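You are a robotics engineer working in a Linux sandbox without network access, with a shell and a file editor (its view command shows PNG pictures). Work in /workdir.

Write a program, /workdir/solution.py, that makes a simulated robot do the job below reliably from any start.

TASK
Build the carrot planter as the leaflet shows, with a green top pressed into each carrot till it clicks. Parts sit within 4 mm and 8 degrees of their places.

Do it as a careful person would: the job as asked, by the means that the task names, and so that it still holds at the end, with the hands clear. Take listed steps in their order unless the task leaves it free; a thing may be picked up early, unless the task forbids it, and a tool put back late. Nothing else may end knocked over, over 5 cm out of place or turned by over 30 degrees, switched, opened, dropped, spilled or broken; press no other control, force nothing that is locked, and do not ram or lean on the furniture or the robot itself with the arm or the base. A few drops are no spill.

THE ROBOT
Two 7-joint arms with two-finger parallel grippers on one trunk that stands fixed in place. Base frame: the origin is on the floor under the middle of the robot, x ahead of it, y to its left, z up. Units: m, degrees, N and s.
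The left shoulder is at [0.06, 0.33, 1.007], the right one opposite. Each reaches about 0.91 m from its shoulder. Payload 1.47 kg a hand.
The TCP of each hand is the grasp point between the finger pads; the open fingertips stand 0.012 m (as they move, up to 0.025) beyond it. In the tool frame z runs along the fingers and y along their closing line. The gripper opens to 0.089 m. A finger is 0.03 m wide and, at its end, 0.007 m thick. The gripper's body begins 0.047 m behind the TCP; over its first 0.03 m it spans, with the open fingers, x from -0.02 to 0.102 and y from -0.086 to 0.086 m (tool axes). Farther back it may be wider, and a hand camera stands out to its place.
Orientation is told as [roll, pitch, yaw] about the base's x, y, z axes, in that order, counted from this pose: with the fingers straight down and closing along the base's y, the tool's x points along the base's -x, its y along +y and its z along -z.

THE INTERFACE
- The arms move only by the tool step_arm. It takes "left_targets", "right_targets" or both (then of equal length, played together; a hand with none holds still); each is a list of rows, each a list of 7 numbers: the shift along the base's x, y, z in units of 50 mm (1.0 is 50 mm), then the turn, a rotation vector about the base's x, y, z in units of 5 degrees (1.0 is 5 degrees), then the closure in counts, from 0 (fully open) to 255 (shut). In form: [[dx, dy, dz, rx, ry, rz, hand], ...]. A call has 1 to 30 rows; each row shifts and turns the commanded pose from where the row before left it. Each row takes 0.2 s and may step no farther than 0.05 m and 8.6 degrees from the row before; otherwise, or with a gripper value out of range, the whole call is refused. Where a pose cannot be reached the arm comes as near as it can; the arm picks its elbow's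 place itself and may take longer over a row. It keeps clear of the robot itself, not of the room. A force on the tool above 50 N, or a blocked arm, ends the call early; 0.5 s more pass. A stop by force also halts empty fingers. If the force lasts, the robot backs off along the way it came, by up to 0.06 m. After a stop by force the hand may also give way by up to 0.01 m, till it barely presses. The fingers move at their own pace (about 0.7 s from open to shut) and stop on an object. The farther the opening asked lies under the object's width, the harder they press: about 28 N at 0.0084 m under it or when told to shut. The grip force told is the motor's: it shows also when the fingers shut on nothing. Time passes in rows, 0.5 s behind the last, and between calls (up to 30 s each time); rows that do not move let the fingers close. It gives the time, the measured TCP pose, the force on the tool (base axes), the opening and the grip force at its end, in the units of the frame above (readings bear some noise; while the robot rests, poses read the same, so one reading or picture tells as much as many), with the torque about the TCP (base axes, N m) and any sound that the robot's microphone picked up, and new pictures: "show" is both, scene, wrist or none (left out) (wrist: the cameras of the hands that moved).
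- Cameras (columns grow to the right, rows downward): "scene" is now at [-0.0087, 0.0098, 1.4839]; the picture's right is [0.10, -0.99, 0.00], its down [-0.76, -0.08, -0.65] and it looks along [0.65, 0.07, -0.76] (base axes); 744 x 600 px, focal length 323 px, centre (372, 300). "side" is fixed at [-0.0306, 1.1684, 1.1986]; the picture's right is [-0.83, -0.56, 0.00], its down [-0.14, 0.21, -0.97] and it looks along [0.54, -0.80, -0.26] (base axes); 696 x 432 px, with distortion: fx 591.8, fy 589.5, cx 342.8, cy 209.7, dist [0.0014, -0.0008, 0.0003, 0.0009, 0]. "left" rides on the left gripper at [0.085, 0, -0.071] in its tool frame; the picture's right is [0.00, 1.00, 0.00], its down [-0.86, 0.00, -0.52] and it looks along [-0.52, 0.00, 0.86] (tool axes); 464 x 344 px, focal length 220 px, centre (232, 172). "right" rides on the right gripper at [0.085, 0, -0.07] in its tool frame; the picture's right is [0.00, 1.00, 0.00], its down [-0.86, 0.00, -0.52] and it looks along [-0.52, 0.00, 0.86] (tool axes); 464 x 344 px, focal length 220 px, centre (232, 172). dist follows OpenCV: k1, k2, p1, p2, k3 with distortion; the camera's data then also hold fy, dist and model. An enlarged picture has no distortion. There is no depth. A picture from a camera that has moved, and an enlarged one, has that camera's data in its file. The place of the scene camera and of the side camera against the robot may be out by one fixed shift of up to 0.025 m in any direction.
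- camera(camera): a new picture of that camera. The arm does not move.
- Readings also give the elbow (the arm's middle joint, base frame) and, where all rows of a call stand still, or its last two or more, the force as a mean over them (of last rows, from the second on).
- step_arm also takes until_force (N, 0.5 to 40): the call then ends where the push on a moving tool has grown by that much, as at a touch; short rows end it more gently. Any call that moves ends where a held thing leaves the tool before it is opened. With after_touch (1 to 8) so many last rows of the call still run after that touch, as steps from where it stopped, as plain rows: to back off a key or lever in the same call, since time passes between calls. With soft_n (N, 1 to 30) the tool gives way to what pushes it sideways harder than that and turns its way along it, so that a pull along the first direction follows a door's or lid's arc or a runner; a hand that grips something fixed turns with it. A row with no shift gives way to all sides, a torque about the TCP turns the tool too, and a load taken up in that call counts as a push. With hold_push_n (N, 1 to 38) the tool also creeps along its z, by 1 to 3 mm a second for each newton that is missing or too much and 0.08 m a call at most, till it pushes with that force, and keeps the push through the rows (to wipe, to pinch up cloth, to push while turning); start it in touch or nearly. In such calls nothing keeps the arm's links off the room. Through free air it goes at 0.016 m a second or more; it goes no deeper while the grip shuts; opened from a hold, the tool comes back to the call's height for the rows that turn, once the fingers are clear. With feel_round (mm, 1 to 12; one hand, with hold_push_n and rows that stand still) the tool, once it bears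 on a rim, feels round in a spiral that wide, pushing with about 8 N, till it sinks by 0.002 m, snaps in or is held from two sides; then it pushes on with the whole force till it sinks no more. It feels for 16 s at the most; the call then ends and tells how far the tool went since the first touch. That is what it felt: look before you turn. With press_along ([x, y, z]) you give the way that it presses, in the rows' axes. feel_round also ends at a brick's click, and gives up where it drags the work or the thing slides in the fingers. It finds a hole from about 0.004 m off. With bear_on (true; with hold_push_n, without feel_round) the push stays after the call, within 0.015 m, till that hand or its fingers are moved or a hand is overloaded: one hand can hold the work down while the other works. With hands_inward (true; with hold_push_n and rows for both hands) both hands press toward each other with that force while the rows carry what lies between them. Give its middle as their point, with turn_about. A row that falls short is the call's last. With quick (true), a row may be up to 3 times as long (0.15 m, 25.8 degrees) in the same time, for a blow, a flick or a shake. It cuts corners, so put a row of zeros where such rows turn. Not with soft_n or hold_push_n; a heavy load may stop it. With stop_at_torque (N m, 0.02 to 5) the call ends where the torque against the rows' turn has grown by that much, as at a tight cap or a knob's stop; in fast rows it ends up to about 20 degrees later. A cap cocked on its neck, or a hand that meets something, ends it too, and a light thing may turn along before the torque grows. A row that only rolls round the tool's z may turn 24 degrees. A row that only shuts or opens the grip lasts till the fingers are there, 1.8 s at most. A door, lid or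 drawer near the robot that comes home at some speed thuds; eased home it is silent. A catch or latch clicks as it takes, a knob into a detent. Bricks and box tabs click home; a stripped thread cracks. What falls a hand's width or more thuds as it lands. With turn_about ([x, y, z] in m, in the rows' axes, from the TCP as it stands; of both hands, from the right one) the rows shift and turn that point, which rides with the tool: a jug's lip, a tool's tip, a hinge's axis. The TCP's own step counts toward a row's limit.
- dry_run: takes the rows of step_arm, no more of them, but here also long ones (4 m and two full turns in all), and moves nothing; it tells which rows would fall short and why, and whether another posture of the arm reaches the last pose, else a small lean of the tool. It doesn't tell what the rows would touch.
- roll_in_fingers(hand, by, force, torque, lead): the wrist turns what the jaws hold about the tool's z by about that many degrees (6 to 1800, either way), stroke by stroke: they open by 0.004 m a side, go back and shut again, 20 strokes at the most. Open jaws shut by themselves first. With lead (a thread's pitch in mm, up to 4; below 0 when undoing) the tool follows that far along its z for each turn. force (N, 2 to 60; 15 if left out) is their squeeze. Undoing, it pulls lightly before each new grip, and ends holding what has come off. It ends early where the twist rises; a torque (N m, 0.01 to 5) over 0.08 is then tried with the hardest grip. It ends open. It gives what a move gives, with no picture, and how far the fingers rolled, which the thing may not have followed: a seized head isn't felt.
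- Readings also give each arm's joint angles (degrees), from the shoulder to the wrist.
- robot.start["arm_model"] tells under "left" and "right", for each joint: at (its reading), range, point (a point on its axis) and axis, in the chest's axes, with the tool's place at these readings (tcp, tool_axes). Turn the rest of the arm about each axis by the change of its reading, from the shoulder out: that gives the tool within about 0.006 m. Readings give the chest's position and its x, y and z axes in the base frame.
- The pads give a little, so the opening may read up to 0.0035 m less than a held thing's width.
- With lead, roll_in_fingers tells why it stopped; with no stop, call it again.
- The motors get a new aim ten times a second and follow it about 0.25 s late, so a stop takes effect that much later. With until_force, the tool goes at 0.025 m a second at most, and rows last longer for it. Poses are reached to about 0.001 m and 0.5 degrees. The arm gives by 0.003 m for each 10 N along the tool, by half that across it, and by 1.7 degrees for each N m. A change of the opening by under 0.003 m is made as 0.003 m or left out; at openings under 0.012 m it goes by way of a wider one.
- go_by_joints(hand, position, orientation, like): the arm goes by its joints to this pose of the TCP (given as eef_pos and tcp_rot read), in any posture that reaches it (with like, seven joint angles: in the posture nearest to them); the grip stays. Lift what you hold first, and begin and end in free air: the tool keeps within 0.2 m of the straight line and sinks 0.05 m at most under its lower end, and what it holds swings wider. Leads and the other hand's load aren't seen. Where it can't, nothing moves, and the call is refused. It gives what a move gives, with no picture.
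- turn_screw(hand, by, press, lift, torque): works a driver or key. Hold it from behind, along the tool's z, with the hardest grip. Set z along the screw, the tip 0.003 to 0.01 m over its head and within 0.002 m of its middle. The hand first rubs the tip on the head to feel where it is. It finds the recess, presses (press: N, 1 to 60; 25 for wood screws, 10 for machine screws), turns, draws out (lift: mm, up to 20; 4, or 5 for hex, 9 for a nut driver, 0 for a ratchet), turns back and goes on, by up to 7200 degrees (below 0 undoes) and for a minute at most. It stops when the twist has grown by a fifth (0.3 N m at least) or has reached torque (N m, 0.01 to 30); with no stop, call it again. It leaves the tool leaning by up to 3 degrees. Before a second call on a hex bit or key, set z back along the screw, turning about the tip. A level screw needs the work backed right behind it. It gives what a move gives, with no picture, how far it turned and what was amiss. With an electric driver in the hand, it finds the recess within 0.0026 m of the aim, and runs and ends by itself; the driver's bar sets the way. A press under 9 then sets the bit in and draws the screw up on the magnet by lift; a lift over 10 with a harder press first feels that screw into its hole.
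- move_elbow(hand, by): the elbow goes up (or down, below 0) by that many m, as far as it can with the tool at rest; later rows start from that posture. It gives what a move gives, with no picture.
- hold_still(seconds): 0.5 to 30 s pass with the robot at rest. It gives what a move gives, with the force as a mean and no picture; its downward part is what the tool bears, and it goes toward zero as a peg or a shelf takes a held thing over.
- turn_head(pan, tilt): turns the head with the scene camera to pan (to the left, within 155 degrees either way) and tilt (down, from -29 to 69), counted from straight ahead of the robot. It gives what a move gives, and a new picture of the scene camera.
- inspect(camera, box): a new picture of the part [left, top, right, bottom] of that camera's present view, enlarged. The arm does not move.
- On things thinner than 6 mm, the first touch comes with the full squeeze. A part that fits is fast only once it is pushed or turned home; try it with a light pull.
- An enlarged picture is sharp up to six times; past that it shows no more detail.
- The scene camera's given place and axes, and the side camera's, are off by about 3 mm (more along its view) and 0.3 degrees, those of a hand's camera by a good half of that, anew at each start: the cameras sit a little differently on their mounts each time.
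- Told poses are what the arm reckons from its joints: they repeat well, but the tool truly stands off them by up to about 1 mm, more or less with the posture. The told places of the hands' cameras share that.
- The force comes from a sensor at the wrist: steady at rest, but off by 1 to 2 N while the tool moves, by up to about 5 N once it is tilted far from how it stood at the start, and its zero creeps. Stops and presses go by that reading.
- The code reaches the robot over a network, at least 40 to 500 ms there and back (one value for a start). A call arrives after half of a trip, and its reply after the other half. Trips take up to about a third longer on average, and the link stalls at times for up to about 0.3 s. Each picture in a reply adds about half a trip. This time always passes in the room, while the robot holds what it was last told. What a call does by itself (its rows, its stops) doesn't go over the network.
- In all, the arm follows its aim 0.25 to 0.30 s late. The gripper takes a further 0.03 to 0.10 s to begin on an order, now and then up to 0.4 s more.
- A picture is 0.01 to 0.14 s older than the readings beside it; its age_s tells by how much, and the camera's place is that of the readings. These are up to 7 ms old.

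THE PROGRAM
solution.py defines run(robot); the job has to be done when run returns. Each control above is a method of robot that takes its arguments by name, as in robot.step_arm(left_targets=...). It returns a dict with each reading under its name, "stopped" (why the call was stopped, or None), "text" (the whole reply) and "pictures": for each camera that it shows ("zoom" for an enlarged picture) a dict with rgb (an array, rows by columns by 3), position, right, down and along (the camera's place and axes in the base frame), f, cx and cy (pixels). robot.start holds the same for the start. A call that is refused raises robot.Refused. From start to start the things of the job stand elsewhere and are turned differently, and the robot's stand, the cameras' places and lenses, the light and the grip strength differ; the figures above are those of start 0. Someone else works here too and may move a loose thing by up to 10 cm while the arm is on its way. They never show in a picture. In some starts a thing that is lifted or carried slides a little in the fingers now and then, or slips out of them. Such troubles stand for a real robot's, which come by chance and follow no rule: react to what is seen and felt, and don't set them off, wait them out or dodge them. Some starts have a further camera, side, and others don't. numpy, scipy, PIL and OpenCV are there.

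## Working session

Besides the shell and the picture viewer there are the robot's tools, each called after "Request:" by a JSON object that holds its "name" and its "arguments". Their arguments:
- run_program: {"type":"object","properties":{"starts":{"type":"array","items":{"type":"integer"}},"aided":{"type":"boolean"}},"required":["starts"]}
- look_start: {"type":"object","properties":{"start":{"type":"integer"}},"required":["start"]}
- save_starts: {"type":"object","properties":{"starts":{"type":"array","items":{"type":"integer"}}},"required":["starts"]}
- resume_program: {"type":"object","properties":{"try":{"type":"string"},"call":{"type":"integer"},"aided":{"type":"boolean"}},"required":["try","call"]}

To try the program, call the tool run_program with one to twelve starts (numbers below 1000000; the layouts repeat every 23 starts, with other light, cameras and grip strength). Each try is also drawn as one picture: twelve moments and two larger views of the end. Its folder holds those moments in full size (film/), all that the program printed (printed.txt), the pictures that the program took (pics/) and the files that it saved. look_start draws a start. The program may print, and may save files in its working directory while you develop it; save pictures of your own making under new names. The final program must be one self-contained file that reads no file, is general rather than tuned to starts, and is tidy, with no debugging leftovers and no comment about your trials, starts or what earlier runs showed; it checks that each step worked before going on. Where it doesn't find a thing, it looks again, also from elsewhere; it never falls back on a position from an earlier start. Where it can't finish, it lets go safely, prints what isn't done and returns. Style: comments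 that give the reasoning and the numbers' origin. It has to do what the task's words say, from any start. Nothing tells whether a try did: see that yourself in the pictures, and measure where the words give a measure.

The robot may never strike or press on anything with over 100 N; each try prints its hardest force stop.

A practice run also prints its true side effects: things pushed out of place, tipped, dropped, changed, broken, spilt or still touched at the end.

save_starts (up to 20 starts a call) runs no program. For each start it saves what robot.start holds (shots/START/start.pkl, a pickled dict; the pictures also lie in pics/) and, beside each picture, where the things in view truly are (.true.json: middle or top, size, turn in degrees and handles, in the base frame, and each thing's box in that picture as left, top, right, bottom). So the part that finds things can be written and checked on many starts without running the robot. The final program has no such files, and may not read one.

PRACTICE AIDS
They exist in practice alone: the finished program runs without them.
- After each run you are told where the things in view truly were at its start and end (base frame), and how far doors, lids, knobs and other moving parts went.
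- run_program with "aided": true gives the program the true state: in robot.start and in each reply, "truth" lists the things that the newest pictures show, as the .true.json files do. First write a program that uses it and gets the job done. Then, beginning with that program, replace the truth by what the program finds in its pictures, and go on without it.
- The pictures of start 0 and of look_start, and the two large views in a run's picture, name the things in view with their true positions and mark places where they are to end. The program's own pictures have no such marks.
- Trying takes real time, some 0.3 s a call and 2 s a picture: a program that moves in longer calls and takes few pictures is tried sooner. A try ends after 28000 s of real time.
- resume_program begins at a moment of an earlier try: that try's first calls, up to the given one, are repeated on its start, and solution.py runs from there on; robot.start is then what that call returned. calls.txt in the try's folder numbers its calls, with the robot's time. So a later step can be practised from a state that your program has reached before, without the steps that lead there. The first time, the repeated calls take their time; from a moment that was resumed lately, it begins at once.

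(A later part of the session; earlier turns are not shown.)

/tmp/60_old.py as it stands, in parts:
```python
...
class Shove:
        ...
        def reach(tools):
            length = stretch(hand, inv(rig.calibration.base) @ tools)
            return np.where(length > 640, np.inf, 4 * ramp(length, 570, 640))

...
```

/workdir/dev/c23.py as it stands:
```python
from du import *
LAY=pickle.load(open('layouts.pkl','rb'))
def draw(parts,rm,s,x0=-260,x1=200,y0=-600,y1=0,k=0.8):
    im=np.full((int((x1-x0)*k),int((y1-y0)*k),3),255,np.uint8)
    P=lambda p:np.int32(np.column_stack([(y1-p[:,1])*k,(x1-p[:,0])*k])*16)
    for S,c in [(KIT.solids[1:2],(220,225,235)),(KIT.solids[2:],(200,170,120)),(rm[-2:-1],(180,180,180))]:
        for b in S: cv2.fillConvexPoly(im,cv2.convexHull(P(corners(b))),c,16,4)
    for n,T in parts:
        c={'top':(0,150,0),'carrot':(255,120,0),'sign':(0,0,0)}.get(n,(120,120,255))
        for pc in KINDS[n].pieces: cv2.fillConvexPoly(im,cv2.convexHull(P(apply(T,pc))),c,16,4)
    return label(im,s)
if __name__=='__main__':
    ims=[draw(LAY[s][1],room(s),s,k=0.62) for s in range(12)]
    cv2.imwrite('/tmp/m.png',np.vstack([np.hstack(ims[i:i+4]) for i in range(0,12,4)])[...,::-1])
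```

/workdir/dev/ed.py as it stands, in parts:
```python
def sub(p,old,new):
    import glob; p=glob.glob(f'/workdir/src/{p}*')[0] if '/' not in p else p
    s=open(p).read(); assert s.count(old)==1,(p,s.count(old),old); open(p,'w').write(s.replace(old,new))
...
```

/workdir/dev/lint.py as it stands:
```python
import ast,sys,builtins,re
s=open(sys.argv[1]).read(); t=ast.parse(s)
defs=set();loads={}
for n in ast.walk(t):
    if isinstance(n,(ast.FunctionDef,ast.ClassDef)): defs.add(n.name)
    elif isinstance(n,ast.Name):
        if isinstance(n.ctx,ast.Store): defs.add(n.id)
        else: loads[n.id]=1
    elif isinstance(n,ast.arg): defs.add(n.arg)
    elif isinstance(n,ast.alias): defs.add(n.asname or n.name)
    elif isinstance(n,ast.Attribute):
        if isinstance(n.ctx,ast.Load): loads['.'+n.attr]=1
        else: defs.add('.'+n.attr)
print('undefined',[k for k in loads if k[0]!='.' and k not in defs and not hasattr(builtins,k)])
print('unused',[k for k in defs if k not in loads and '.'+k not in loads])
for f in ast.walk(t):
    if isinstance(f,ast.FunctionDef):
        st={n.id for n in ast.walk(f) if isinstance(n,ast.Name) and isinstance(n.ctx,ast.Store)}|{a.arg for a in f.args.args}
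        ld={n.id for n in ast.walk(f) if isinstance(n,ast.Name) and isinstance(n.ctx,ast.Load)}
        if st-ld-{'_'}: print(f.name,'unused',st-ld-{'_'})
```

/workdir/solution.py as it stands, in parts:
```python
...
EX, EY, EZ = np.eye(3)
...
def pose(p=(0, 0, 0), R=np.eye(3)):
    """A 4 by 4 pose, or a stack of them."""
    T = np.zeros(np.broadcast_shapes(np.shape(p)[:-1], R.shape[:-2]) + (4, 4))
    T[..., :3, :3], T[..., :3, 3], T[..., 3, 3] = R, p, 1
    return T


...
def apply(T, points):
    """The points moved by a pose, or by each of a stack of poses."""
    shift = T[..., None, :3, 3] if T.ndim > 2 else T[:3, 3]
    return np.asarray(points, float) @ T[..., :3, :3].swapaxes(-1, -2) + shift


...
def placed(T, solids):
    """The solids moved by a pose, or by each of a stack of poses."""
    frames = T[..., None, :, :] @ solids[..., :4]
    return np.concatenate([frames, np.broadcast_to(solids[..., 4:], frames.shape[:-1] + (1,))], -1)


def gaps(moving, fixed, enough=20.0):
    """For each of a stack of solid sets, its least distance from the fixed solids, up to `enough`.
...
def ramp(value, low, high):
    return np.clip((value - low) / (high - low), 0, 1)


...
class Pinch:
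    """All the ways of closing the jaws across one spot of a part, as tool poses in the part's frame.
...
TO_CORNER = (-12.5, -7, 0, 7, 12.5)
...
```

```bash
cd /workdir; cat src/60_plan.py
```

```text
# ----------------------------------------------------------------------------------------------------------
# Choosing a grasp that suits both where a part lies and where it is to go
# ----------------------------------------------------------------------------------------------------------

# The hand comes in along its fingers from this far, lifts a part by this much, and halts this far over a mouth.
APPROACH, LIFT, HOVER = 55.0, 50.0, 28.0


class Pinch:
    """All the ways of closing the jaws across one spot of a part, as tool poses in the part's frame.

    The hand may swing round the closing line, and the spot may lie on the pads at several depths behind the
    fingertips and offsets from their middle. `cost` tells how unwelcome the pinch is, `play` how much wider
    the jaws stand on each side as they come. A `rough` pinch only serves to bring the part into the open; in a
    `flat` one the part can't rock between the pads.
    """

    def __init__(self, spot, closing, width, depths, offsets=(0,), cost=0.0, play=5.0, rough=False, flat=False):
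        self.spot, self.width, self.play, self.rough, self.flat = np.array(spot, float), width, play, rough, flat
        swing, depth, offset = np.array(list(itertools.product(range(36), depths, offsets)), float).T
        R = rot(closing, 10 * swing) @ axes(closing, EY if abs(closing[0]) > 0.5 else EX)[:, [1, 2, 0]]
        on_pad = np.column_stack([offset, 0 * offset, fingertip(width) - depth])
        self.grasps = pose(self.spot - np.einsum("nij,nj->ni", R, on_pad), R).reshape(36, -1, 4, 4)
        self.costs = (cost + 8 / depth + (offset / 8) ** 2).reshape(36, -1)


class Handling:
    """How a kind of part is handled.

    `turns` leave it as good as before, `entry` is how deep it goes into its place, `slide` how much of that
    it may slide on its own where the fingers can't follow, and `release` how far each finger then opens.
    """

    def __init__(self, pinches, turns, entry, slide, release):
        self.pinches, self.turns = pinches, turns
        self.entry, self.slides, self.release = entry, np.linspace(0, slide, int(slide / 3) + 2), release


def top_pinches():
    """A top goes in held across its leaves or by their faces.

    Where it is hemmed in, it is first brought out: by a slanting pinch on the leaves, by its length, across
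    its collar, or by the collar's rim, which is all that stands above a lying top's faces. The pads' friction
    of 0.5 holds up to 26 degrees off the line between their touching points. The slants stay well within
    that, or the top would be squeezed out like a pip.
    """
    depths, offsets = (2, 3.5, 5), (-11, -6, 0, 6, 11)
    rough = functools.partial(Pinch, play=3, rough=True)
    return ([Pinch((0, 0, 45), EY, 32, depths + (9,), offsets, play=3), Pinch((0, 0, 38), EX, 8, (12,), flat=True)]
            + [rough((0, slant / 20, 40), rot(EX, slant) @ EY, 33, depths, (-4, 0, 4), cost=2) for slant in (-18, 18)]
            + [rough((0, 0, 30), rot(EX, slant) @ EZ, 60, depths, (-6, 0, 6), cost=4) for slant in (-10, 0, 10)]
            + [rough((0, 0, 11.5), EY, 14, depths, (-11, 11), cost=4)]
            + [rough((x, 0, 11.5), EZ, 3, (3,), offsets, cost=6, play=4.5) for x in (-6.2, 6.2)])


# With the corner of its pads, a slanting hand still gets at the edges of a board that lies flat.
TO_CORNER = (-12.5, -7, 0, 7, 12.5)
HANDLING = {
    SIDE_PANEL: Handling([Pinch((0, y, 40), EX, 6, (13,), cost=abs(y) / 20, play=7, flat=True) for y in (0, 40)]
                         + [Pinch((0, y, 27), EZ, 54, (2, 6), TO_CORNER, 8 + y / 20, rough=y > 40)
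                            for y in (0, 40, 100)],
                         SIDE_PANEL.same, POST_Z - BASE_Z, 52, 4),
    END_PANEL: Handling([Pinch((0, 0, 49), EX, 6, (5,), play=6, flat=True),
                         Pinch((0, 0, 46), EY, 38.8, (2, 6), TO_CORNER, cost=6, play=4),
                         Pinch((0, 0, 27), EZ, 54, (2, 6), TO_CORNER, cost=6, play=4, rough=True),
                         Pinch((0, 10, 27), EX, 6, (8,), cost=2, flat=True, rough=True)],
                        END_PANEL.same, POST_Z - BASE_Z, 40, 4),
    SOIL: Handling([Pinch((0, y, 4), EX, 58, (3, 8), cost=y / 15, flat=True, rough=y > 42) for y in (0, 42, 100)],
                   SOIL.same, 12, 6, 4),
    CARROT: Handling([Pinch((0, 0, 86), EY, 29, (5, 10), (-8, 0, 8), play=4)]
                     + [Pinch((0, 0, z), EY, width, (3, 6), (-10, 0, 10), 3 + abs(z - 55) / 20, 3.5, True)
                        for z, width in ((15, 17.5), (32, 22.5), (50, 26), (88, 29))],
                     pose(R=rot(EZ, np.arange(0, 360, 15))), 70, 12, 2.5),
    TOP: Handling(top_pinches(), TOP.same, 10, 2, 2),
    SIGN: Handling([Pinch((0, 0, 112), EX, 10, (13,), flat=True), Pinch((0, 0, 106), EY, 72, (2, 10), cost=2)]
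                   + [Pinch((0, 0, 62), closing, 10, (3, 10), cost=1, flat=True) for closing in (EX, EY)]
                   + [Pinch((0, y, z), closing, width, (2, 5), TO_CORNER, 6, rough=True)
                      for y, z, closing, width in ((0, 106, EY, 72), (0, 60, EY, 10), (0, 30, EY, 10), (26, 106, EZ, 42))],
                   SIGN.same, SOCKET_Z - BASE_Z, 4, 4)}


def tightness(tools, width, play, obstacles):
    """The cost of putting the hand at each of the poses with its jaws a little open; infinite if it won't fit.

    The first two obstacles are the table and the mat, which the fingertips may all but touch.
    """
    costs = np.full(tools.shape[:-2], np.inf)
    fits = tools[..., 2, 2] < 0.2
    total = angle(tools[fits][:, :3, 2], -EZ) / 20
    for solids, others, least, ample in ((finger_solids(width + 2 * play), obstacles[2:], 0.5, 4),
                                         (palm_solids(width + 2 * play), obstacles, 2, 14),
                                         (finger_solids(width + 2 * play), obstacles[:2], -0.7, -0.6),
                                         (finger_solids(width), obstacles[:2], -0.7, 0.5)):
        if not fits.any():
            return costs
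        gap = gaps(placed(tools[fits], solids), others, ample)
        fits[fits], total = gap > least, (total + 4 * ramp(gap, ample, least) ** 2)[gap > least]
    costs[fits] = total
    return costs


@dataclasses.dataclass
class Move:
    """A way to bring a part to a goal: into a place of the planter or, if `place` is None, onto a free spot.

    The tool goes to `part.T @ turn @ grasp` and later to `slide` above `goal @ grasp`. `chains` are the
    arm's postures at these two ends, as way_cost gives them.
    """
    part: Part
    hand: str
    pinch: Pinch
    turn: np.ndarray
    grasp: np.ndarray
    goal: np.ndarray
    slide: float
    place: np.ndarray
    chains: list
    cost: float
    origin: np.ndarray = None


def backed(T, distance):
    return T @ pose(-distance * EZ)


def levelled(part):
    """The pose to grasp a part by. A lying carrot or top may be rolled about its length; the jaws needn't be."""
    x, y, z = part.T[2, :3]
    if abs(z) < 0.7 and (part.kind is CARROT or part.kind is TOP and abs(y) < 0.17):
        return part.kind.at(part.middle, axes(part.T[:3, 2], np.copysign(1, x) * EZ))
    return part.T


def reach_cost(rig, hand, tools):
    """A quick guess at how hard the tool poses are to reach."""
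    length = stretch(hand, inv(rig.calibration.base) @ tools)
    return np.where(length > 642, np.inf, 4 * ramp(length, 570, 640))


def way_cost(rig, hand, tool, rise, opening, obstacles, near):
    """Postures for the tool's pose, drawn back and raised; and their cost, if the hand is free between them."""
    passed = np.array([T for share in (0.15, 0.35, 0.65, 1)
                       for T in (backed(tool, share * APPROACH), raised(tool, share * rise))])
    # The pose drawn back is reached by go_by_joints, which ends up to 2 mm off.
    room = gaps(placed(passed, hand_solids(opening)), obstacles, 4)
    if room.min() < 0.3 or room[-2] < 3:
        return None, np.inf
    return rig.posture(hand, [backed(tool, APPROACH), tool, raised(tool, rise)], obstacles, near)


def plan(rig, part, goals, place, ignored):
    """The cheapest Move that brings the part to one of the goal poses, or None.

    All grasps are first priced by the room around the hand. The arm's postures take longer to work out, so
    they are priced only for the cheapest grasp of the moment, until one stays the cheapest. The more often
    a part has been tried, the more chance has a say, and a pinch that has failed twice with one hand is barred.
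    """
    handling, obstacles, aside = HANDLING[part.kind], rig.scenery(part, *ignored), place is None
    ends = [levelled(part) @ handling.turns, (np.array(goals)[:, None] @ handling.turns).reshape(-1, 4, 4)]
    slides = (0, 2, 5, 9) if aside else handling.slides
    rises = LIFT, (LIFT if aside else handling.entry + HOVER)
    rows, room, slid, tools = [], [[], []], [], []
    for pinch in handling.pinches:
        if pinch.rough and not aside:
            continue
        palm, fingers = (gaps(placed(pinch.grasps, solids(pinch.width)), part.kind.solids)
                         for solids in (palm_solids, finger_solids))
        costs = np.where((palm > 3) & (fingers > -1.5), pinch.costs, np.inf)
        picks = ends[0][:, None, None] @ pinch.grasps
        chance = min(len(part.tries), 3) * (RANDOM.uniform(1, 3) + RANDOM.uniform(0, 2, (36, 1)))
        costs = costs + chance + tightness(picks, pinch.width, pinch.play, obstacles)
        swings, variants = np.nonzero(costs.min(0) < np.inf)
        puts = ends[1][:, None] @ pinch.grasps[swings, variants]
        put_costs, heights = np.full(puts.shape[:2], np.inf), np.zeros(puts.shape[:2])
        for slide in slides:
            worth = put_costs > 0.3 * slide
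            again = np.full(worth.shape, np.inf)
            again[worth] = tightness(raised(puts[worth], slide), pinch.width, handling.release, obstacles) + 0.3 * slide
            heights[again < put_costs], put_costs = slide, np.minimum(again, put_costs)
        rows += [(pinch, pinch.grasps[s, v], len(tools) + s) for s, v in zip(swings, variants)]
        tools += list(pinch.grasps[:, 0])
        room[0].append(costs[:, swings, variants])
        room[1].append(put_costs)
        slid.append(heights)
    if not rows:
        return None
    room, slid, group = [np.hstack(costs) for costs in room], np.hstack(slid), [row[2] for row in rows]
    # Grasps that differ only by the spot on the pads share their postures.
    guessed = [2.5 + np.array([reach_cost(rig, hand, end[:, None] @ tools) for hand in HANDS]) for end in ends]
    priced, chains = [np.full(guess.shape, np.nan) for guess in guessed], {}
    barred = np.array([[part.tries.count((hand, row[0])) > 1 for row in rows] for hand in HANDS])
    for step in range(250):
        costs = [room[e] + np.where(np.isnan(priced[e]), guessed[e] + 0.04 * step, priced[e])[:, :, group]
                 for e in (0, 1)]
        totals = np.where(barred, np.inf, costs[0].min(1) + costs[1].min(1))
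        h, row = np.unravel_index(totals.argmin(), totals.shape)
        if totals[h, row] == np.inf:
            break
        (pinch, grasp, g), hand, chosen = rows[row], HANDS[h], [cost[h, :, row].argmin() for cost in costs]
        for e, i in enumerate(chosen):
            if np.isnan(priced[e][h, i, g]):
                slide, near = (slid[i, row], chains[0, h, chosen[0], g][2]) if e else (0, rig.joints(hand))
                chains[e, h, i, g], priced[e][h, i, g] = way_cost(
                    rig, hand, raised(ends[e][i] @ grasp, slide), rises[e] - slide,
                    pinch.width + 2 * (handling.release if e else pinch.play), obstacles, near)
                break
        else:
            return Move(part, hand, pinch, handling.turns[chosen[0]], grasp, ends[1][chosen[1]], slid[chosen[1], row],
                        place, [chains[e, h, i, g] for e, i in enumerate(chosen)], totals[h, row])
    return None


def open_spots(rig, part, near):
    """A few free spots near a point to lay a part on, in easy reach and with its upper end toward a shoulder.

    The mat is preferred, for parts stand out better there than on the table's wood.
    """
    spots = np.pad(grid(np.arange(-225, 40, 15.0), np.arange(-540, 541, 20.0)).reshape(-1, 2), ((0, 0), (0, 1)))
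    shoulders = apply(rig.calibration.base, [SHOULDER[hand] for hand in HANDS])
    toward = (shoulders[np.linalg.norm(spots[:, None] - shoulders, axis=2).argmin(1)] - spots)[:, :2]
    lying = part.kind.rests[np.argmin([np.ptp((part.kind.corners @ R.T)[:, 2]) for R in part.kind.rests])]
    chosen = []
    for swerve in (0, -50, 50, -90, 90):
        R = rot(EZ, np.degrees(np.arctan2(toward[:, 1], toward[:, 0])) + swerve) @ lying
        poses = pose(spots - R @ part.kind.middle, R)
        points = part.kind.corners @ R.swapaxes(1, 2) + poses[:, None, :3, 3]
        levels = ground(points + 20 * unit(points - spots[:, None]))
        poses[:, 2, 3] += levels[:, 0] - points[..., 2].min(1)
        room = gaps(placed(poses, part.kind.solids), rig.scenery(part)[2:], 45)
        costs = (np.abs(np.linalg.norm(toward, axis=1) - 500) / 50 + np.linalg.norm(spots - near, axis=1) / 150
                 + 6 * ramp(room, 45, 10) - levels[:, 0] / 2 + RANDOM.uniform(0, 0.3, len(spots)))
        costs[(np.ptp(levels, axis=1) > 0) | (room < 10) | (points[..., 0].min(1) < -250)] = np.inf
        chosen += [poses[costs.argmin()]] * bool(costs.min() < np.inf)
    return chosen


def cheapest(moves):
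    return min(filter(None, moves), key=lambda move: move.cost, default=None)


def plan_in(rig, part, *ignored):
    """The Move that brings a part to the next open place of its kind, or None."""
    place = next(place for kind, place in open_places(rig) if kind is part.kind)
    # A top may go in askew: the jaws that press it home turn it into line.
    return plan(rig, part, place @ pose(R=rot(EZ, np.arange(-45, 46, 15) if part.kind is TOP else [0])), place, ignored)


def plan_aside(rig, part, *ignored):
    """The Move that lays a part on a spot from which it can go in, or None."""
    for near in (part.middle, (-100, MIDDLE_Y, 0)):
        spots = open_spots(rig, part, near)
        move = plan(rig, part, spots, None, ignored) if spots else None
        if move and plan_in(rig, Part(part.kind, move.goal), part):
            return move
    return None


@dataclasses.dataclass
class Shove:
    """A push on a part with the shut fingertips, by `stroke` from the tool pose `start`."""
    part: Part
    hand: str
    start: np.ndarray
    stroke: np.ndarray
    goal: np.ndarray
    chain: np.ndarray
    cost: float
    pinch = None


def sift(price, costs, *rows):
    """Adds a price to the costs of some rows, and drops those that are then out of the question."""
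    costs = costs + price(*rows) if len(costs) else costs
    return [column[costs < np.inf] for column in (costs, *rows)]


def random_pushes(rig, hand, part, obstacles, count=60000):
    """Pushes that meet the part and for which the hand has room: their costs, first tool poses, and strokes."""
    def meets(tools, ways):
        before, after = (gaps(placed(pose(step * unit(ways)) @ tools, finger_solids(0)), part.solids, 3)
                         for step in (0, 15))
        return np.where((before > 2.5) & (after < -1.5), 0, np.inf)

    def room(tools, *more):
        return reach_cost(rig, hand, tools) + tightness(tools, 0, 0, np.concatenate([obstacles, MAT[None], *more]))

    headings = rot(EZ, RANDOM.uniform(0, 360, 3 * count)).reshape(3, -1, 3, 3)
    R, ways = headings[0] @ rot(EY, 180 - 65 * RANDOM.random(count) ** 1.5) @ headings[1], headings[2] @ EX
    # A part that lies alongside something only gets out lengthwise, so a good share of the pushes go that way.
    ways[::3] = unit(np.outer(ways[::3] @ part.T[:3, 2], part.T[:3, 2] * (1, 1, 0)) + 0.05 * ways[::3])
    tips = apply(part.T, RANDOM.choice(part.kind.skin[0], count)) - 20 * ways + RANDOM.normal(0, (7, 7, 0), (count, 3))
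    # The fingertips go nearly down to the ground or, over racks and blocks, only a little below some spot of the part.
    floor = ground(tips) + RANDOM.uniform(1.5, 4, count)
    floor[::2] = np.maximum(floor, tips[:, 2] - 5)[::2]
    tips[:, 2] = floor + np.abs(R[:, 2, :2]) @ (15.5, 7)
    pushes = np.zeros(count), backed(pose(tips, R), fingertip(0)), ways
    for price in (lambda tools, _: reach_cost(rig, hand, tools), meets, lambda tools, _: room(tools, part.solids)):
        pushes = sift(price, *pushes)
    if not len(pushes[0]):
        return pushes
    # Few poses may be left, so each is tried with many strokes.
    costs, starts, ways = (np.resize(column, (4000, *column.shape[1:])) for column in pushes)
    ways = np.einsum("nij,nj->ni", rot(EZ, RANDOM.normal(0, RANDOM.choice((3, 40), len(ways)))), ways)
    pushes = sift(meets, costs, starts, ways * RANDOM.uniform(20, 35 + part.kind.radius, (len(ways), 1)))
    for share in (1, 0.6, 0.3):
        pushes = sift(lambda tools, strokes: room(pose(share * strokes) @ tools) / 3, *pushes)
    chosen = np.argsort(pushes[0] + RANDOM.uniform(0, 40, len(pushes[0])))[:200]
    return [column[chosen] for column in pushes]


def pushed(part, starts, strokes, obstacles):
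    """Where each push leaves a part, and whether it jams on the way.

    In small steps the part slides and swings out of the fingers, which also drag it along a little, and then
    out of whatever it has met.
    """
    skin, T, worst = part.kind.skin[0], pose(0 * strokes) @ part.T, 0
    near = obstacles[1:][gaps(obstacles[1:, None], part.solids, 150) < 30 + part.kind.radius]
    probes, gyration = circle(0, 0, 3, 0, 8), 0.5 * part.kind.radius
    bedding = depths(apply(part.T, skin), near).clip(min=0) if len(near) else 0
    for share in np.linspace(0, 1, 50):
        tools = inv(pose(share * strokes) @ starts)
        for sunk, allowed, drag in ((lambda points: depths(apply(tools, points), finger_solids(0)), 0, 0.6),
                                    (lambda points: depths(points, near) + 0 * points[..., 0], bedding, 0)):
            points = apply(T, skin)
            deep, centres = (sunk(points) - allowed).clip(min=0), points.mean(1)
            spots = points[np.arange(len(T)), deep.argmax(1)]
            ways = unit(drag * unit(strokes) - unit(sunk(spots[:, None] + probes).clip(min=-9) @ probes))
            levers = np.cross(spots - centres, ways)[:, 2] / gyration
            steps = deep.max(1) / (1 + levers ** 2)
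            T = pose(centres + steps[:, None] * ways, spin(2, steps * levers / gyration)) @ pose(-centres) @ T
            worst = np.maximum(worst, deep.max(1))
    return T, worst > 2 + np.linalg.norm(strokes, axis=1) / 40


def remoteness(rig, kind, poses):
    """For each pose, how far the part is from the nearer shoulder."""
    return cdist(apply(poses, kind.points).mean(1), apply(rig.calibration.base, list(SHOULDER.values()))).min(1)


def openness(rig, kind, poses, obstacles):
    """For each pose, the mean room around the part and where a hand would be. Being in easy reach counts, too."""
    points = apply(poses, kind.points)
    above = points.mean(1)[:, None] + np.vstack([circle(-20, 0, 50, 50, 8), circle(-50, 0, 80, 100, 12)])
    room = sum(np.clip(-depths(spots, obstacles[2:]), 0, 50).mean(1) for spots in (points, above))
    return room - 0.05 * remoteness(rig, kind, poses).clip(min=700)


def plan_shove(rig, hand, part):
    """Of many random pushes, the one after which a part is the easiest to take, or at least lies more openly."""
    obstacles, shoves = rig.scenery(part), []
    costs, starts, strokes = random_pushes(rig, hand, part, obstacles)
    if not len(costs):
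        return None
    ends, jams = pushed(part, starts, strokes, obstacles)
    gain = openness(rig, part.kind, ends, obstacles) - openness(rig, part.kind, part.T[None], obstacles)
    ease = 40 - 25 * np.tanh(gain / 8)
    for pinch in HANDLING[part.kind].pinches:
        tools = np.vstack(levelled(part) @ part.kind.same[:, None] @ pinch.grasps[::2, pinch.costs[0].argmin()])
        now, then = (tightness(T, pinch.width, pinch.play + 3, obstacles) + reach_cost(rig, hand, T)
                     for T in (tools, ends[:, None] @ inv(part.T) @ tools))
        # A grasp that seems to have room already has been found useless.
        ease = np.minimum(ease, np.where(now < np.inf, np.inf, then).min(1) + pinch.costs.min())
    costs += ease + 30 * jams + np.linalg.norm(strokes, axis=1) / 30
    # No part is to get near the table's front edge, or out of reach.
    costs += 20 * ramp(apply(ends, part.kind.points)[..., 0].min(1), -220, -270)
    costs += 0.6 * np.subtract(*(remoteness(rig, part.kind, T).clip(min=800) for T in (ends, part.T[None])))
    if part.kind is CARROT:
        # A carrot rests on its belly, 64 mm from its tip. If that drops off the mat, it may roll off the table, so
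        # this is a last resort. It may also roll along with the fingers instead of swinging out of them.
        now, *then = ((MAT[:2, 4] - np.abs((T @ (0, 0, 64, 1))[..., :2] - MAT[:2, 3])).min(-1).clip(max=20)
                      for T in (part.T, ends, pose(strokes) @ part.T))
        costs += 50 * 0.75 ** part.shoves * (now > -3) * ramp(np.array(then), now, min(now - 5, 0)).sum(0)
    for i in np.argsort(costs)[:10]:
        end = pose(strokes[i]) @ starts[i]
        way = [backed(starts[i], APPROACH), starts[i], end, backed(end, APPROACH)]
        chain, cost = rig.posture(hand, way, obstacles, rig.joints(hand))
        if cost < np.inf and gaps(placed(np.array(way), hand_solids(0)), obstacles).min() > 0:
            shoves.append(Shove(part, hand, starts[i], strokes[i], ends[i], chain, costs[i] + cost))
    return cheapest(shoves)


def choose(rig, kind):
    """The next Move for a kind of part: straight to its place, else into the open, else a neighbour out of the way."""
    loose = [part for part in rig.parts if part.place is None and part.T is not None]
    wanted = [part for part in loose if part.kind is kind]

    def near(other, distance):
        return [part for part in wanted if other.kind is not kind and gaps(other.solids, part.solids, 200) < distance]

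    return (cheapest(plan_in(rig, part) for part in wanted)
            or cheapest(plan_aside(rig, part) for part in wanted)
            or cheapest(plan_aside(rig, other) for other in loose
                        if any(plan_aside(rig, part, other) for part in near(other, 150)))
            or cheapest(plan_shove(rig, hand, part) for hand in HANDS for part in (wanted * 3)[:5])
            or cheapest(plan_aside(rig, other) for other in loose if near(other, 40)))


def adapt(rig, move):
    """Works out the end of a Move anew for the way in which the part really sits in the hand."""
    handling, obstacles = HANDLING[move.part.kind], rig.scenery(move.part)
    goals, slides = move.goal @ handling.turns, handling.slides
    tools = pose(slides[:, None] * EZ) @ goals[:, None] @ inv(rig.held[move.hand][1])
    costs = tightness(tools, move.pinch.width, handling.release, obstacles) + 0.3 * slides
    for i in sorted(range(len(goals)), key=lambda i: difference(goals[i], move.goal)[1]):
        j = costs[i].argmin()
        if costs[i, j] < np.inf:
            chain, cost = way_cost(rig, move.hand, tools[i, j], handling.entry + HOVER - slides[j],
                                   move.pinch.width + 2 * handling.release, obstacles, rig.joints(move.hand))
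            if cost < np.inf:
                move.goal, move.slide, move.chains[1] = goals[i], slides[j], chain
                move.grasp = inv(rig.held[move.hand][1])
                return
    raise Setback(f"the {move.part.kind.name} sits too awry in the fingers")
```

```bash
cd /workdir; cat src/55_find.py; cat dev/c68.py; cat dev/ed.py; cat build.sh final.sh
```

```text
# ----------------------------------------------------------------------------------------------------------
# Finding the kit and the parts
# ----------------------------------------------------------------------------------------------------------

# Spots on the table for each hand to look at, and from where: every corner is seen from two sides.
VANTAGES = {"left": [((-60, 110, 30), (-0.4, 0.1, 1)), ((90, 320, 20), (-0.1, -0.3, 1)),
                     ((40, 400, 20), (-0.1, 0.6, 1)), ((-130, 340, 20), (-0.3, 0.3, 1))],
            "right": [((-20, -70, 30), (-0.2, -0.2, 1)), ((50, -270, 30), (-0.1, 0.55, 1)),
                      ((50, -320, 30), (-0.1, -0.45, 1)), ((-120, -320, 20), (-0.3, 0, 1))]}


def find_kit(rig):
    """Fixes the kit's frame from the scene camera, turning the head until it shows the mat; then the leaflet."""
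    for pan, tilt in ((0, 50), (-20, 50), (20, 50), (0, 35), (-10, 60), (10, 42)):
        rig.calibration = Calibration()
        picture = rig.lenses["scene"] = rig.call("turn_head", pan=pan, tilt=tilt)["pictures"]["scene"]
        rig.calibration.base = inv(find_mat(rig.view("scene", picture))) @ rig.calibration.base
        if rig.calibration.register("scene", rig.view("scene", picture), rig.scenery(), True, spread(7, 0.6)) > 0.65:
            break
    else:
        raise Setback("the kit isn't seen")
    for hand in HANDS:
        rig.photograph(hand, learn=True)
    # While the arms get out of the view, the leaflet is taken to stand all along the mat's far edge.
    rig.room = np.concatenate([ROOM] + [placed(pose((88, y, TABLE_Z)), LEAFLET.solids) for y in (-150, 150)])
    for hand in HANDS:
        rig.rest(hand)
    rig.room = ROOM
    leaflet = find_leaflet(rig.photograph("scene", rectangle(170, 0, 80, 370, 100)))
    rig.room = np.concatenate([ROOM, placed(leaflet, LEAFLET.solids)])


def survey(rig, scatter):
    """Views of the whole table from many sides, which also teach the calibration. `scatter` varies them."""
    views = []
    for hand in HANDS:
        rig.rest(OTHER[hand])
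        rig.jaws(hand, FULL_OPENING)
        for spot, side in VANTAGES[hand]:
            spot, side = (spot, side) + scatter * RANDOM.normal(size=(2, 3)) * [(40, 70, 0), (0.25, 0.3, 0)]
            if rig.aim_camera(hand, spot[None], 270, lambda outward: angle(outward, side) / 5):
                views.append(rig.photograph(hand, learn=True))
    rig.rest(HANDS[-1])
    return views + [rig.photograph("scene", rectangle(-40, y, 240, 130, 0), True) for y in (380, 0, -380)]


def look_at(rig, cameras, points):
    """Enlarged views of the points from those of the cameras that have some of them in sight."""
    return [rig.photograph(camera, points) for camera in cameras
            if rig.outlook(camera).shows(points, KIT.solids).mean() > 0.15]


def filled_place(part):
    """The place in which a part sits within the task's 4 mm and 8 degrees, or None.

    A carrot's turn about its length doesn't matter. Nor does a top's until it is pressed its last 2 mm home.
    """
    for place in [] if part.T is None else PLACES[part.kind]:
        tilt = min(difference(part.T, place @ turn)[1] for turn in part.kind.same)
        if part.kind is CARROT or part.kind is TOP and not part.clicked:
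            tilt = angle(part.T[:3, 2], EZ)
        if tilt < 8 and np.linalg.norm(part.middle - apply(place, part.kind.middle)) < 4 + 2 * (part.kind is TOP):
            return place
    return None


def open_places(rig):
    """The places still to be filled, in the leaflet's order.

    Of one kind the farthest from the shoulders comes first, so that no part has to go between two others.
    """
    shoulders = apply(rig.calibration.base, list(SHOULDER.values()))
    return [(kind, place) for kind, places in PLACES.items()
            for place in sorted(places, key=lambda place: -np.linalg.norm(shoulders - place[:3, 3], axis=1).min())
            if not rig.occupant(place)]


def likely_poses(rig, part):
    """Where to look for a part first. One that was lost may have dropped into a slot, or into its place."""
    if part.T is not None:
        return [part.T]
    kind, place = open_places(rig)[0]
    turns = pose(R=rot(EZ, np.arange(0, 180, 30 if kind is TOP else 180)))
    return [pose(slot) for slot in SLOTS.get(part.kind, ())] + [place @ turn for turn in turns if kind is part.kind]


def take_stock(rig, scatter):
    """Finds all parts that aren't known to be built in.

    A part that is seen nowhere else, and that no close look has missed, is still where it was, but hidden.
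    """
    views = survey(rig, scatter)
    for part in sorted((part for part in rig.parts if part.place is None), key=lambda part: part.T is None):
        found = search(part.kind, views, rig.others(part), likely_poses(rig, part))
        stocked(part, found)
        if found is not None or part.doubtful:
            part.T = found
        part.place, part.doubtful = filled_place(part), False


def recognise(rig, part, views, prior, expected):
    """Checks in close views that a part is about where it is expected, and refines its pose."""
    T, _, share = fit(part.kind, expected, views, rig.scenery(part), prior)
    total, most = Evidence(part.kind, views, rig.others(part)).weigh(T)
    note(f"seen {len(views)}v {total:.0f}/{most:.0f}", part, T, share)
    if share < 0.5 or total < -0.3 * most:
        return False
    part.T = T
    return True


def confirm(rig, part, views, expected, slack=2.0):
    """Counts a part as built in only if the views show it in a place."""
    part.place = filled_place(part) if recognise(rig, part, views, spread(slack, slack), expected) else None
    if part.place is None:
        part.clicked = False
        raise Setback(f"the {part.kind.name} isn't seen in its place")


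# far drops on the open table: c68.py a KIND n [seed]
from c9 import *
import os
def far_case(kind,k,lo=740,hi=860):
    g=np.random.default_rng(k)
    while True:
        s=int(g.integers(12)); B=LAY[s][0]; order=list(PLACES)
        parts=[(K.name,T) for K in order[:order.index(kind)+1] for T in PLACES[K]]
        rig=fake(B,parts,room(s))
        for p,T in zip(rig.parts[:-1],[T for _,T in parts]): p.place=T
        part=rig.parts[-1]
        lying=kind.rests[np.argmin([np.ptp((kind.corners@R.T)[:,2]) for R in kind.rests])]
        c=np.array([g.uniform(60,350),g.uniform(-560,560),0]); T=kind.at(c,rot(EZ,g.uniform(0,360))@lying)
        pts=apply(T,kind.corners)
        if np.ptp(ground(apply(T,kind.skin[0]),3))>0: continue
        part.T=raised(T,np.max(ground(pts)-pts[:,2]))
        d=np.linalg.norm((apply(B,list(SHOULDER.values()))-c)[:,:2],axis=1).min()
        if lo<d<hi and gaps(part.solids,rig.scenery(part)[2:])>1: return rig,part,s,d
if __name__=='__main__':
  kind=KINDS[sys.argv[2]]
  for k in eval(sys.argv[3]):
    rig,part,s,d=far_case(kind,k); out=[]; t=time.time(); z=part.middle[:2].round(); ax=part.T[:2,2 if kind in(SIGN,TOP,CARROT) else 1]; hd=np.degrees(np.arctan2(ax[1],ax[0])); gp=gaps(part.solids,rig.scenery(part)[2:],99)
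    for step in range(7):
        m=choose(rig,kind)
        if not m: out.append('FAIL');break
        out.append(f'sh{m.stroke[:2].round()}' if isinstance(m,Shove) else f"{'*'*(m.place is None)}{m.pinch.width:.0f}:{m.cost:.0f}")
        m.part.T=m.goal
        if not isinstance(m,Shove): break
        m.part.shoves+=1
    else: out.append('LOOP')
    print(f"{k}: L{s} {z} d{d:.0f} h{hd:.0f} g{gp:.0f}",*out,f'{time.time()-t:.0f}s',flush=True)
def sub(p,old,new):
    import glob; p=glob.glob(f'/workdir/src/{p}*')[0] if '/' not in p else p
    s=open(p).read(); assert s.count(old)==1,(p,s.count(old),old); open(p,'w').write(s.replace(old,new))
def span(p,a,b,new):
    import glob; p=glob.glob(f'/workdir/src/{p}*')[0]
    s=open(p).read(); i=s.index(a); j=s.index(b,i) if b else len(s); open(p,'w').write(s[:i]+new+s[j:])
#!/bin/sh
# build.sh [driver]: joins src/*.py into dev/sol.py, and into solution.py (with a test driver if given)
cd /workdir; cat src/*.py > dev/sol.py
if [ "$1" = "-" ]; then exit; fi
cat dev/sol.py "$@" > solution.py
#!/bin/sh
# the final program: src without the development lines
cd /workdir; cat src/*.py | grep -vE '^ *(say|note|snapshot|stocked|announce)\(|# dev$' > ${1:-solution.py}
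```

```bash
cd /workdir; cat > dev/e81.py <<'EOF'
from ed import *
sub('60','''                   + [Pinch((0, y, z), closing, width, (2, 5), TO_CORNER, 6, rough=True)
                      for y, z, closing, width in ((0, 106, EY, 72), (0, 60, EY, 10), (0, 30, EY, 10), (26, 106, EZ, 42))],
''','''                   + [Pinch((0, y, z), closing, width, (2, 5), TO_CORNER, 6, rough=True) for y, z, closing, width
                      in ((0, 106, EY, 72), (0, 60, EY, 10), (0, 30, EY, 10), (26, 106, EZ, 42))],
''')
sub('60','''    # No part is to get near the table's front edge, or out of reach.
    costs += 20 * ramp(apply(ends, part.kind.points)[..., 0].min(1), -220, -270)
''','''    # No part is to get near the table's front edge, even if it goes along for the whole stroke; or out of reach.
    now, swung, carried = (apply(T, part.kind.points)[..., 0].min(-1) for T in (part.T, ends, pose(strokes) @ part.T))
    costs += np.where(np.minimum(swung, carried) < min(now - 2, -265), np.inf, 20 * ramp(swung, -220, -270))
''')
sub('60','''        if cost < np.inf and gaps(placed(np.array(way)''','''        if costs[i] + cost < np.inf and gaps(placed(np.array(way)''')
sub('60','''    wanted = [part for part in loose if part.kind is kind]
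''','''    wanted = [part for part in loose if part.kind is kind]
    # Twenty pushes carry a part farther than the mat is deep, so more of them won't help.
    worth_a_push = [part for part in wanted if part.shoves < 20]
''')
sub('60','''for part in (wanted * 3)[:5])''','''for part in (worth_a_push * 3)[:5])''')
EOF
cd dev && python e81.py && cd .. && ./build.sh - && ./final.sh && python dev/lint.py solution.py; awk 'length>120' solution.py; sed -n 1,40p dev/c43.py; cd dev; timeout 500 python c68.py a sign "range(6)"
```

```text
undefined ['setback', 'refusal']
unused ['run', '_']
white unused {'g'}
shade unused {'g'}
# plans drop cases: c43.py a KIND
from c9 import *
import os
from c23 import draw
def cases(name): return [c for k in os.environ.get('SET','12') for c in pickle.load(open(f'drops{k}.pkl','rb')) if c[1]==name]
def case_rig(c):
    s,name,i,parts,built=c; rig=fake(LAY[s][0],parts,room(s))
    for p,b in zip(rig.parts,built):
        if b: p.place=min(PLACES[p.kind],key=lambda T:difference(T,p.T)[0])
    part=rig.parts[i]
    return rig,part
if __name__=='__main__':
 for name in sys.argv[2:]:
  ims=[]
  for k,c in enumerate(cases(name)):
    if os.environ.get('ONLY') and str(k) not in os.environ['ONLY'].split(','): continue
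    rig,part=case_rig(c); kind=part.kind
    # the others of its kind go in first, if they can
    for q in rig.parts:
        if q.kind is kind and q is not part and q.place is None:
            pl=open_places(rig)[0][1]
            if gaps(placed(pl,kind.solids),part.solids)>0 and gaps(q.solids,part.solids)>19: q.T=q.place=pl
    im=draw([(p.kind.name,p.T) for p in rig.parts],rig.room,k,-260,100,-420,420,.4); out=[]; t=time.time(); z=part.middle.round(); up=part.T[2,:3].round(1)
    for step in range(8):
        m=choose(rig,kind)
        if not m: out.append('FAIL');break
        out.append(f'sh{m.stroke[:2].round()}' if isinstance(m,Shove) else f"{'*'*(m.place is None)}{m.part.kind.name[0]}{m.pinch.width:.0f}:{m.cost:.0f}")
        m.part.T=m.goal
        if not isinstance(m,Shove) and m.place is not None:
            m.part.T=m.part.place=m.place
            if m.part is part: break
    else: out.append('LOOP')
    bad=out[-1] in('FAIL','LOOP')
    print(f"{k}:"+(f"L{c[0]}{z}{up}" if bad else ''),*out,end=' | ',flush=True)
    if bad: ims.append(im)
  print()
  if ims:
    ims+=[ims[0]*0]*(-len(ims)%3); cv2.imwrite(f'/tmp/f_{name[:3]}.png',np.vstack([np.hstack(ims[i:i+3]) for i in range(0,len(ims),3)])[...,::-1])
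0: L11 [218. 487.] d814 h-66 g78 *42:21 0s
1: L1 [ 192. -410.] d828 h145 g99 *72:20 1s
2: L3 [234. 256.] d807 h68 g32 *42:22 0s
3: L3 [ 273. -433.] d780 h141 g99 72:14 0s
4: L8 [208. 533.] d789 h29 g29 *10:17 0s
5: L10 [ 256. -492.] d811 h-160 g59 *72:22 0s
```

```bash
cd /workdir/dev; (SET=1 timeout 560 python c43.py a top > /tmp/top.log 2>&1 &) ; SET=1 timeout 560 python c43.py a carrot > /tmp/carrot.log 2>&1; sleep 5; cat /tmp/top.log; echo; cat /tmp/carrot.log
```

```text
0: *t33:13 t32:12 | 1: t32:16 | 
0: c29:10 | 1: c29:11 | 2: c29:9 | 3: c29:8 | 4: c29:10 | 5: c29:13 | 6: c29:10 | 7: c29:11 | 8: *c26:10 c29:11 | 9: c29:18 | 10: *c29:8 c29:11 | 11: c29:19 | 12: c29:17 | 13: *c26:10 c29:10 | 
```

```bash
cd /workdir/dev; (SET=23 timeout 540 python c43.py a top > /tmp/top.log 2>&1 &) ; SET=23 timeout 540 python c43.py a carrot > /tmp/carrot.log 2>&1; sleep 20; cat /tmp/top.log; echo; cat /tmp/carrot.log
```

```text
0: *t33:16 t32:11 | 1: sh[-20.  13.] t8:7 | 2: t32:11 | 3: t8:4 sh[-10. -22.] t8:7 | 4: *t3:13 t32:11 | 5: t32:13 | 6: t32:12 |  | 6: t32:12 | 7: t32:18 | 8: *t3:15 t32:10 | 9: t32:20 | 10: *t3:14 t32:12 | 11: *t3:13 t32:11 | 12: t32:16 | 13: sh[ 24. -22.] *t60:20 t32:14 | 

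0: c29:17 | 1: sh[ 4. 82.] *c18:10 c29:11 | 2: c29:12 | 3: c29:9 | 4: *c29:13 c29:9 | 5: c29:8 | 6: c29:11 | 7: c29:16 | 8: *c26:8 c29:10 | 9: sh[-86.  -1.] c29:10 | 10: c29:10 | 11: c29:19 | 12: c29:8 | 13: c29:13 | 
```

```bash
cd /workdir; pgrep -fa c43; tr -d '\000' < /tmp/top.log; echo; cat /tmp/carrot.log; head -30 solution.py; grep -nE 'say\(|note\(|snapshot|LOG|RESUME|truth' solution.py; wc -l solution.py
```

```text
13692 timeout 540 python c43.py a top
0: *t33:16 t32:11 | 1: sh[-20.  13.] t8:7 | 2: t32:11 | 3: t8:4 sh[-10. -22.] t8:7 | 4: *t3:13 t32:11 | 5: t32:13 | 6: t32:12 |  | 6: t32:12 | 7: t32:18 | 8: *t3:15 t32:10 | 9: t32:20 | 10: *t3:14 t32:12 | 11: *t3:13 t32:11 | 12: t32:16 | 13: sh[ 24. -22.] *t60:20 t32:14 | 

0: c29:17 | 1: sh[ 4. 82.] *c18:10 c29:11 | 2: c29:12 | 3: c29:9 | 4: *c29:13 c29:9 | 5: c29:8 | 6: c29:11 | 7: c29:16 | 8: *c26:8 c29:10 | 9: sh[-86.  -1.] c29:10 | 10: c29:10 | 11: c29:19 | 12: c29:8 | 13: c29:13 | 
"""Builds the carrot planter in the leaflet's order: side panels, end panels, soil board, carrots, tops, sign.

The mat, the planter's base and the racks are fixed to each other and to the table, so the program first
finds this "kit" in its pictures and from then on works in the kit's frame: origin on the mat under the
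middle of the base, x away from the robot, y to the left, z up. Lengths are in millimetres and angles in
degrees, except in the calls to the robot and in the small corrections of the pose fits (radians).
"""
import dataclasses
import functools
import itertools

import cv2
import numpy as np
from scipy.cluster.vq import kmeans2
from scipy.sparse.csgraph import dijkstra
from scipy.spatial import ConvexHull
from scipy.spatial.distance import cdist
from scipy.spatial.transform import Rotation

# ----------------------------------------------------------------------------------------------------------
# Poses and solids
# ----------------------------------------------------------------------------------------------------------

EX, EY, EZ = np.eye(3)
RANDOM = np.random.default_rng(0)


def unit(v):
    v = np.asarray(v, float)
    return v / np.maximum(np.linalg.norm(v, axis=-1, keepdims=True), 1e-12)
2165 solution.py
```

```bash
cd /workdir; pkill -f c43.py; cp solution.py dev/final_046.py
```

```text
(no output)
```

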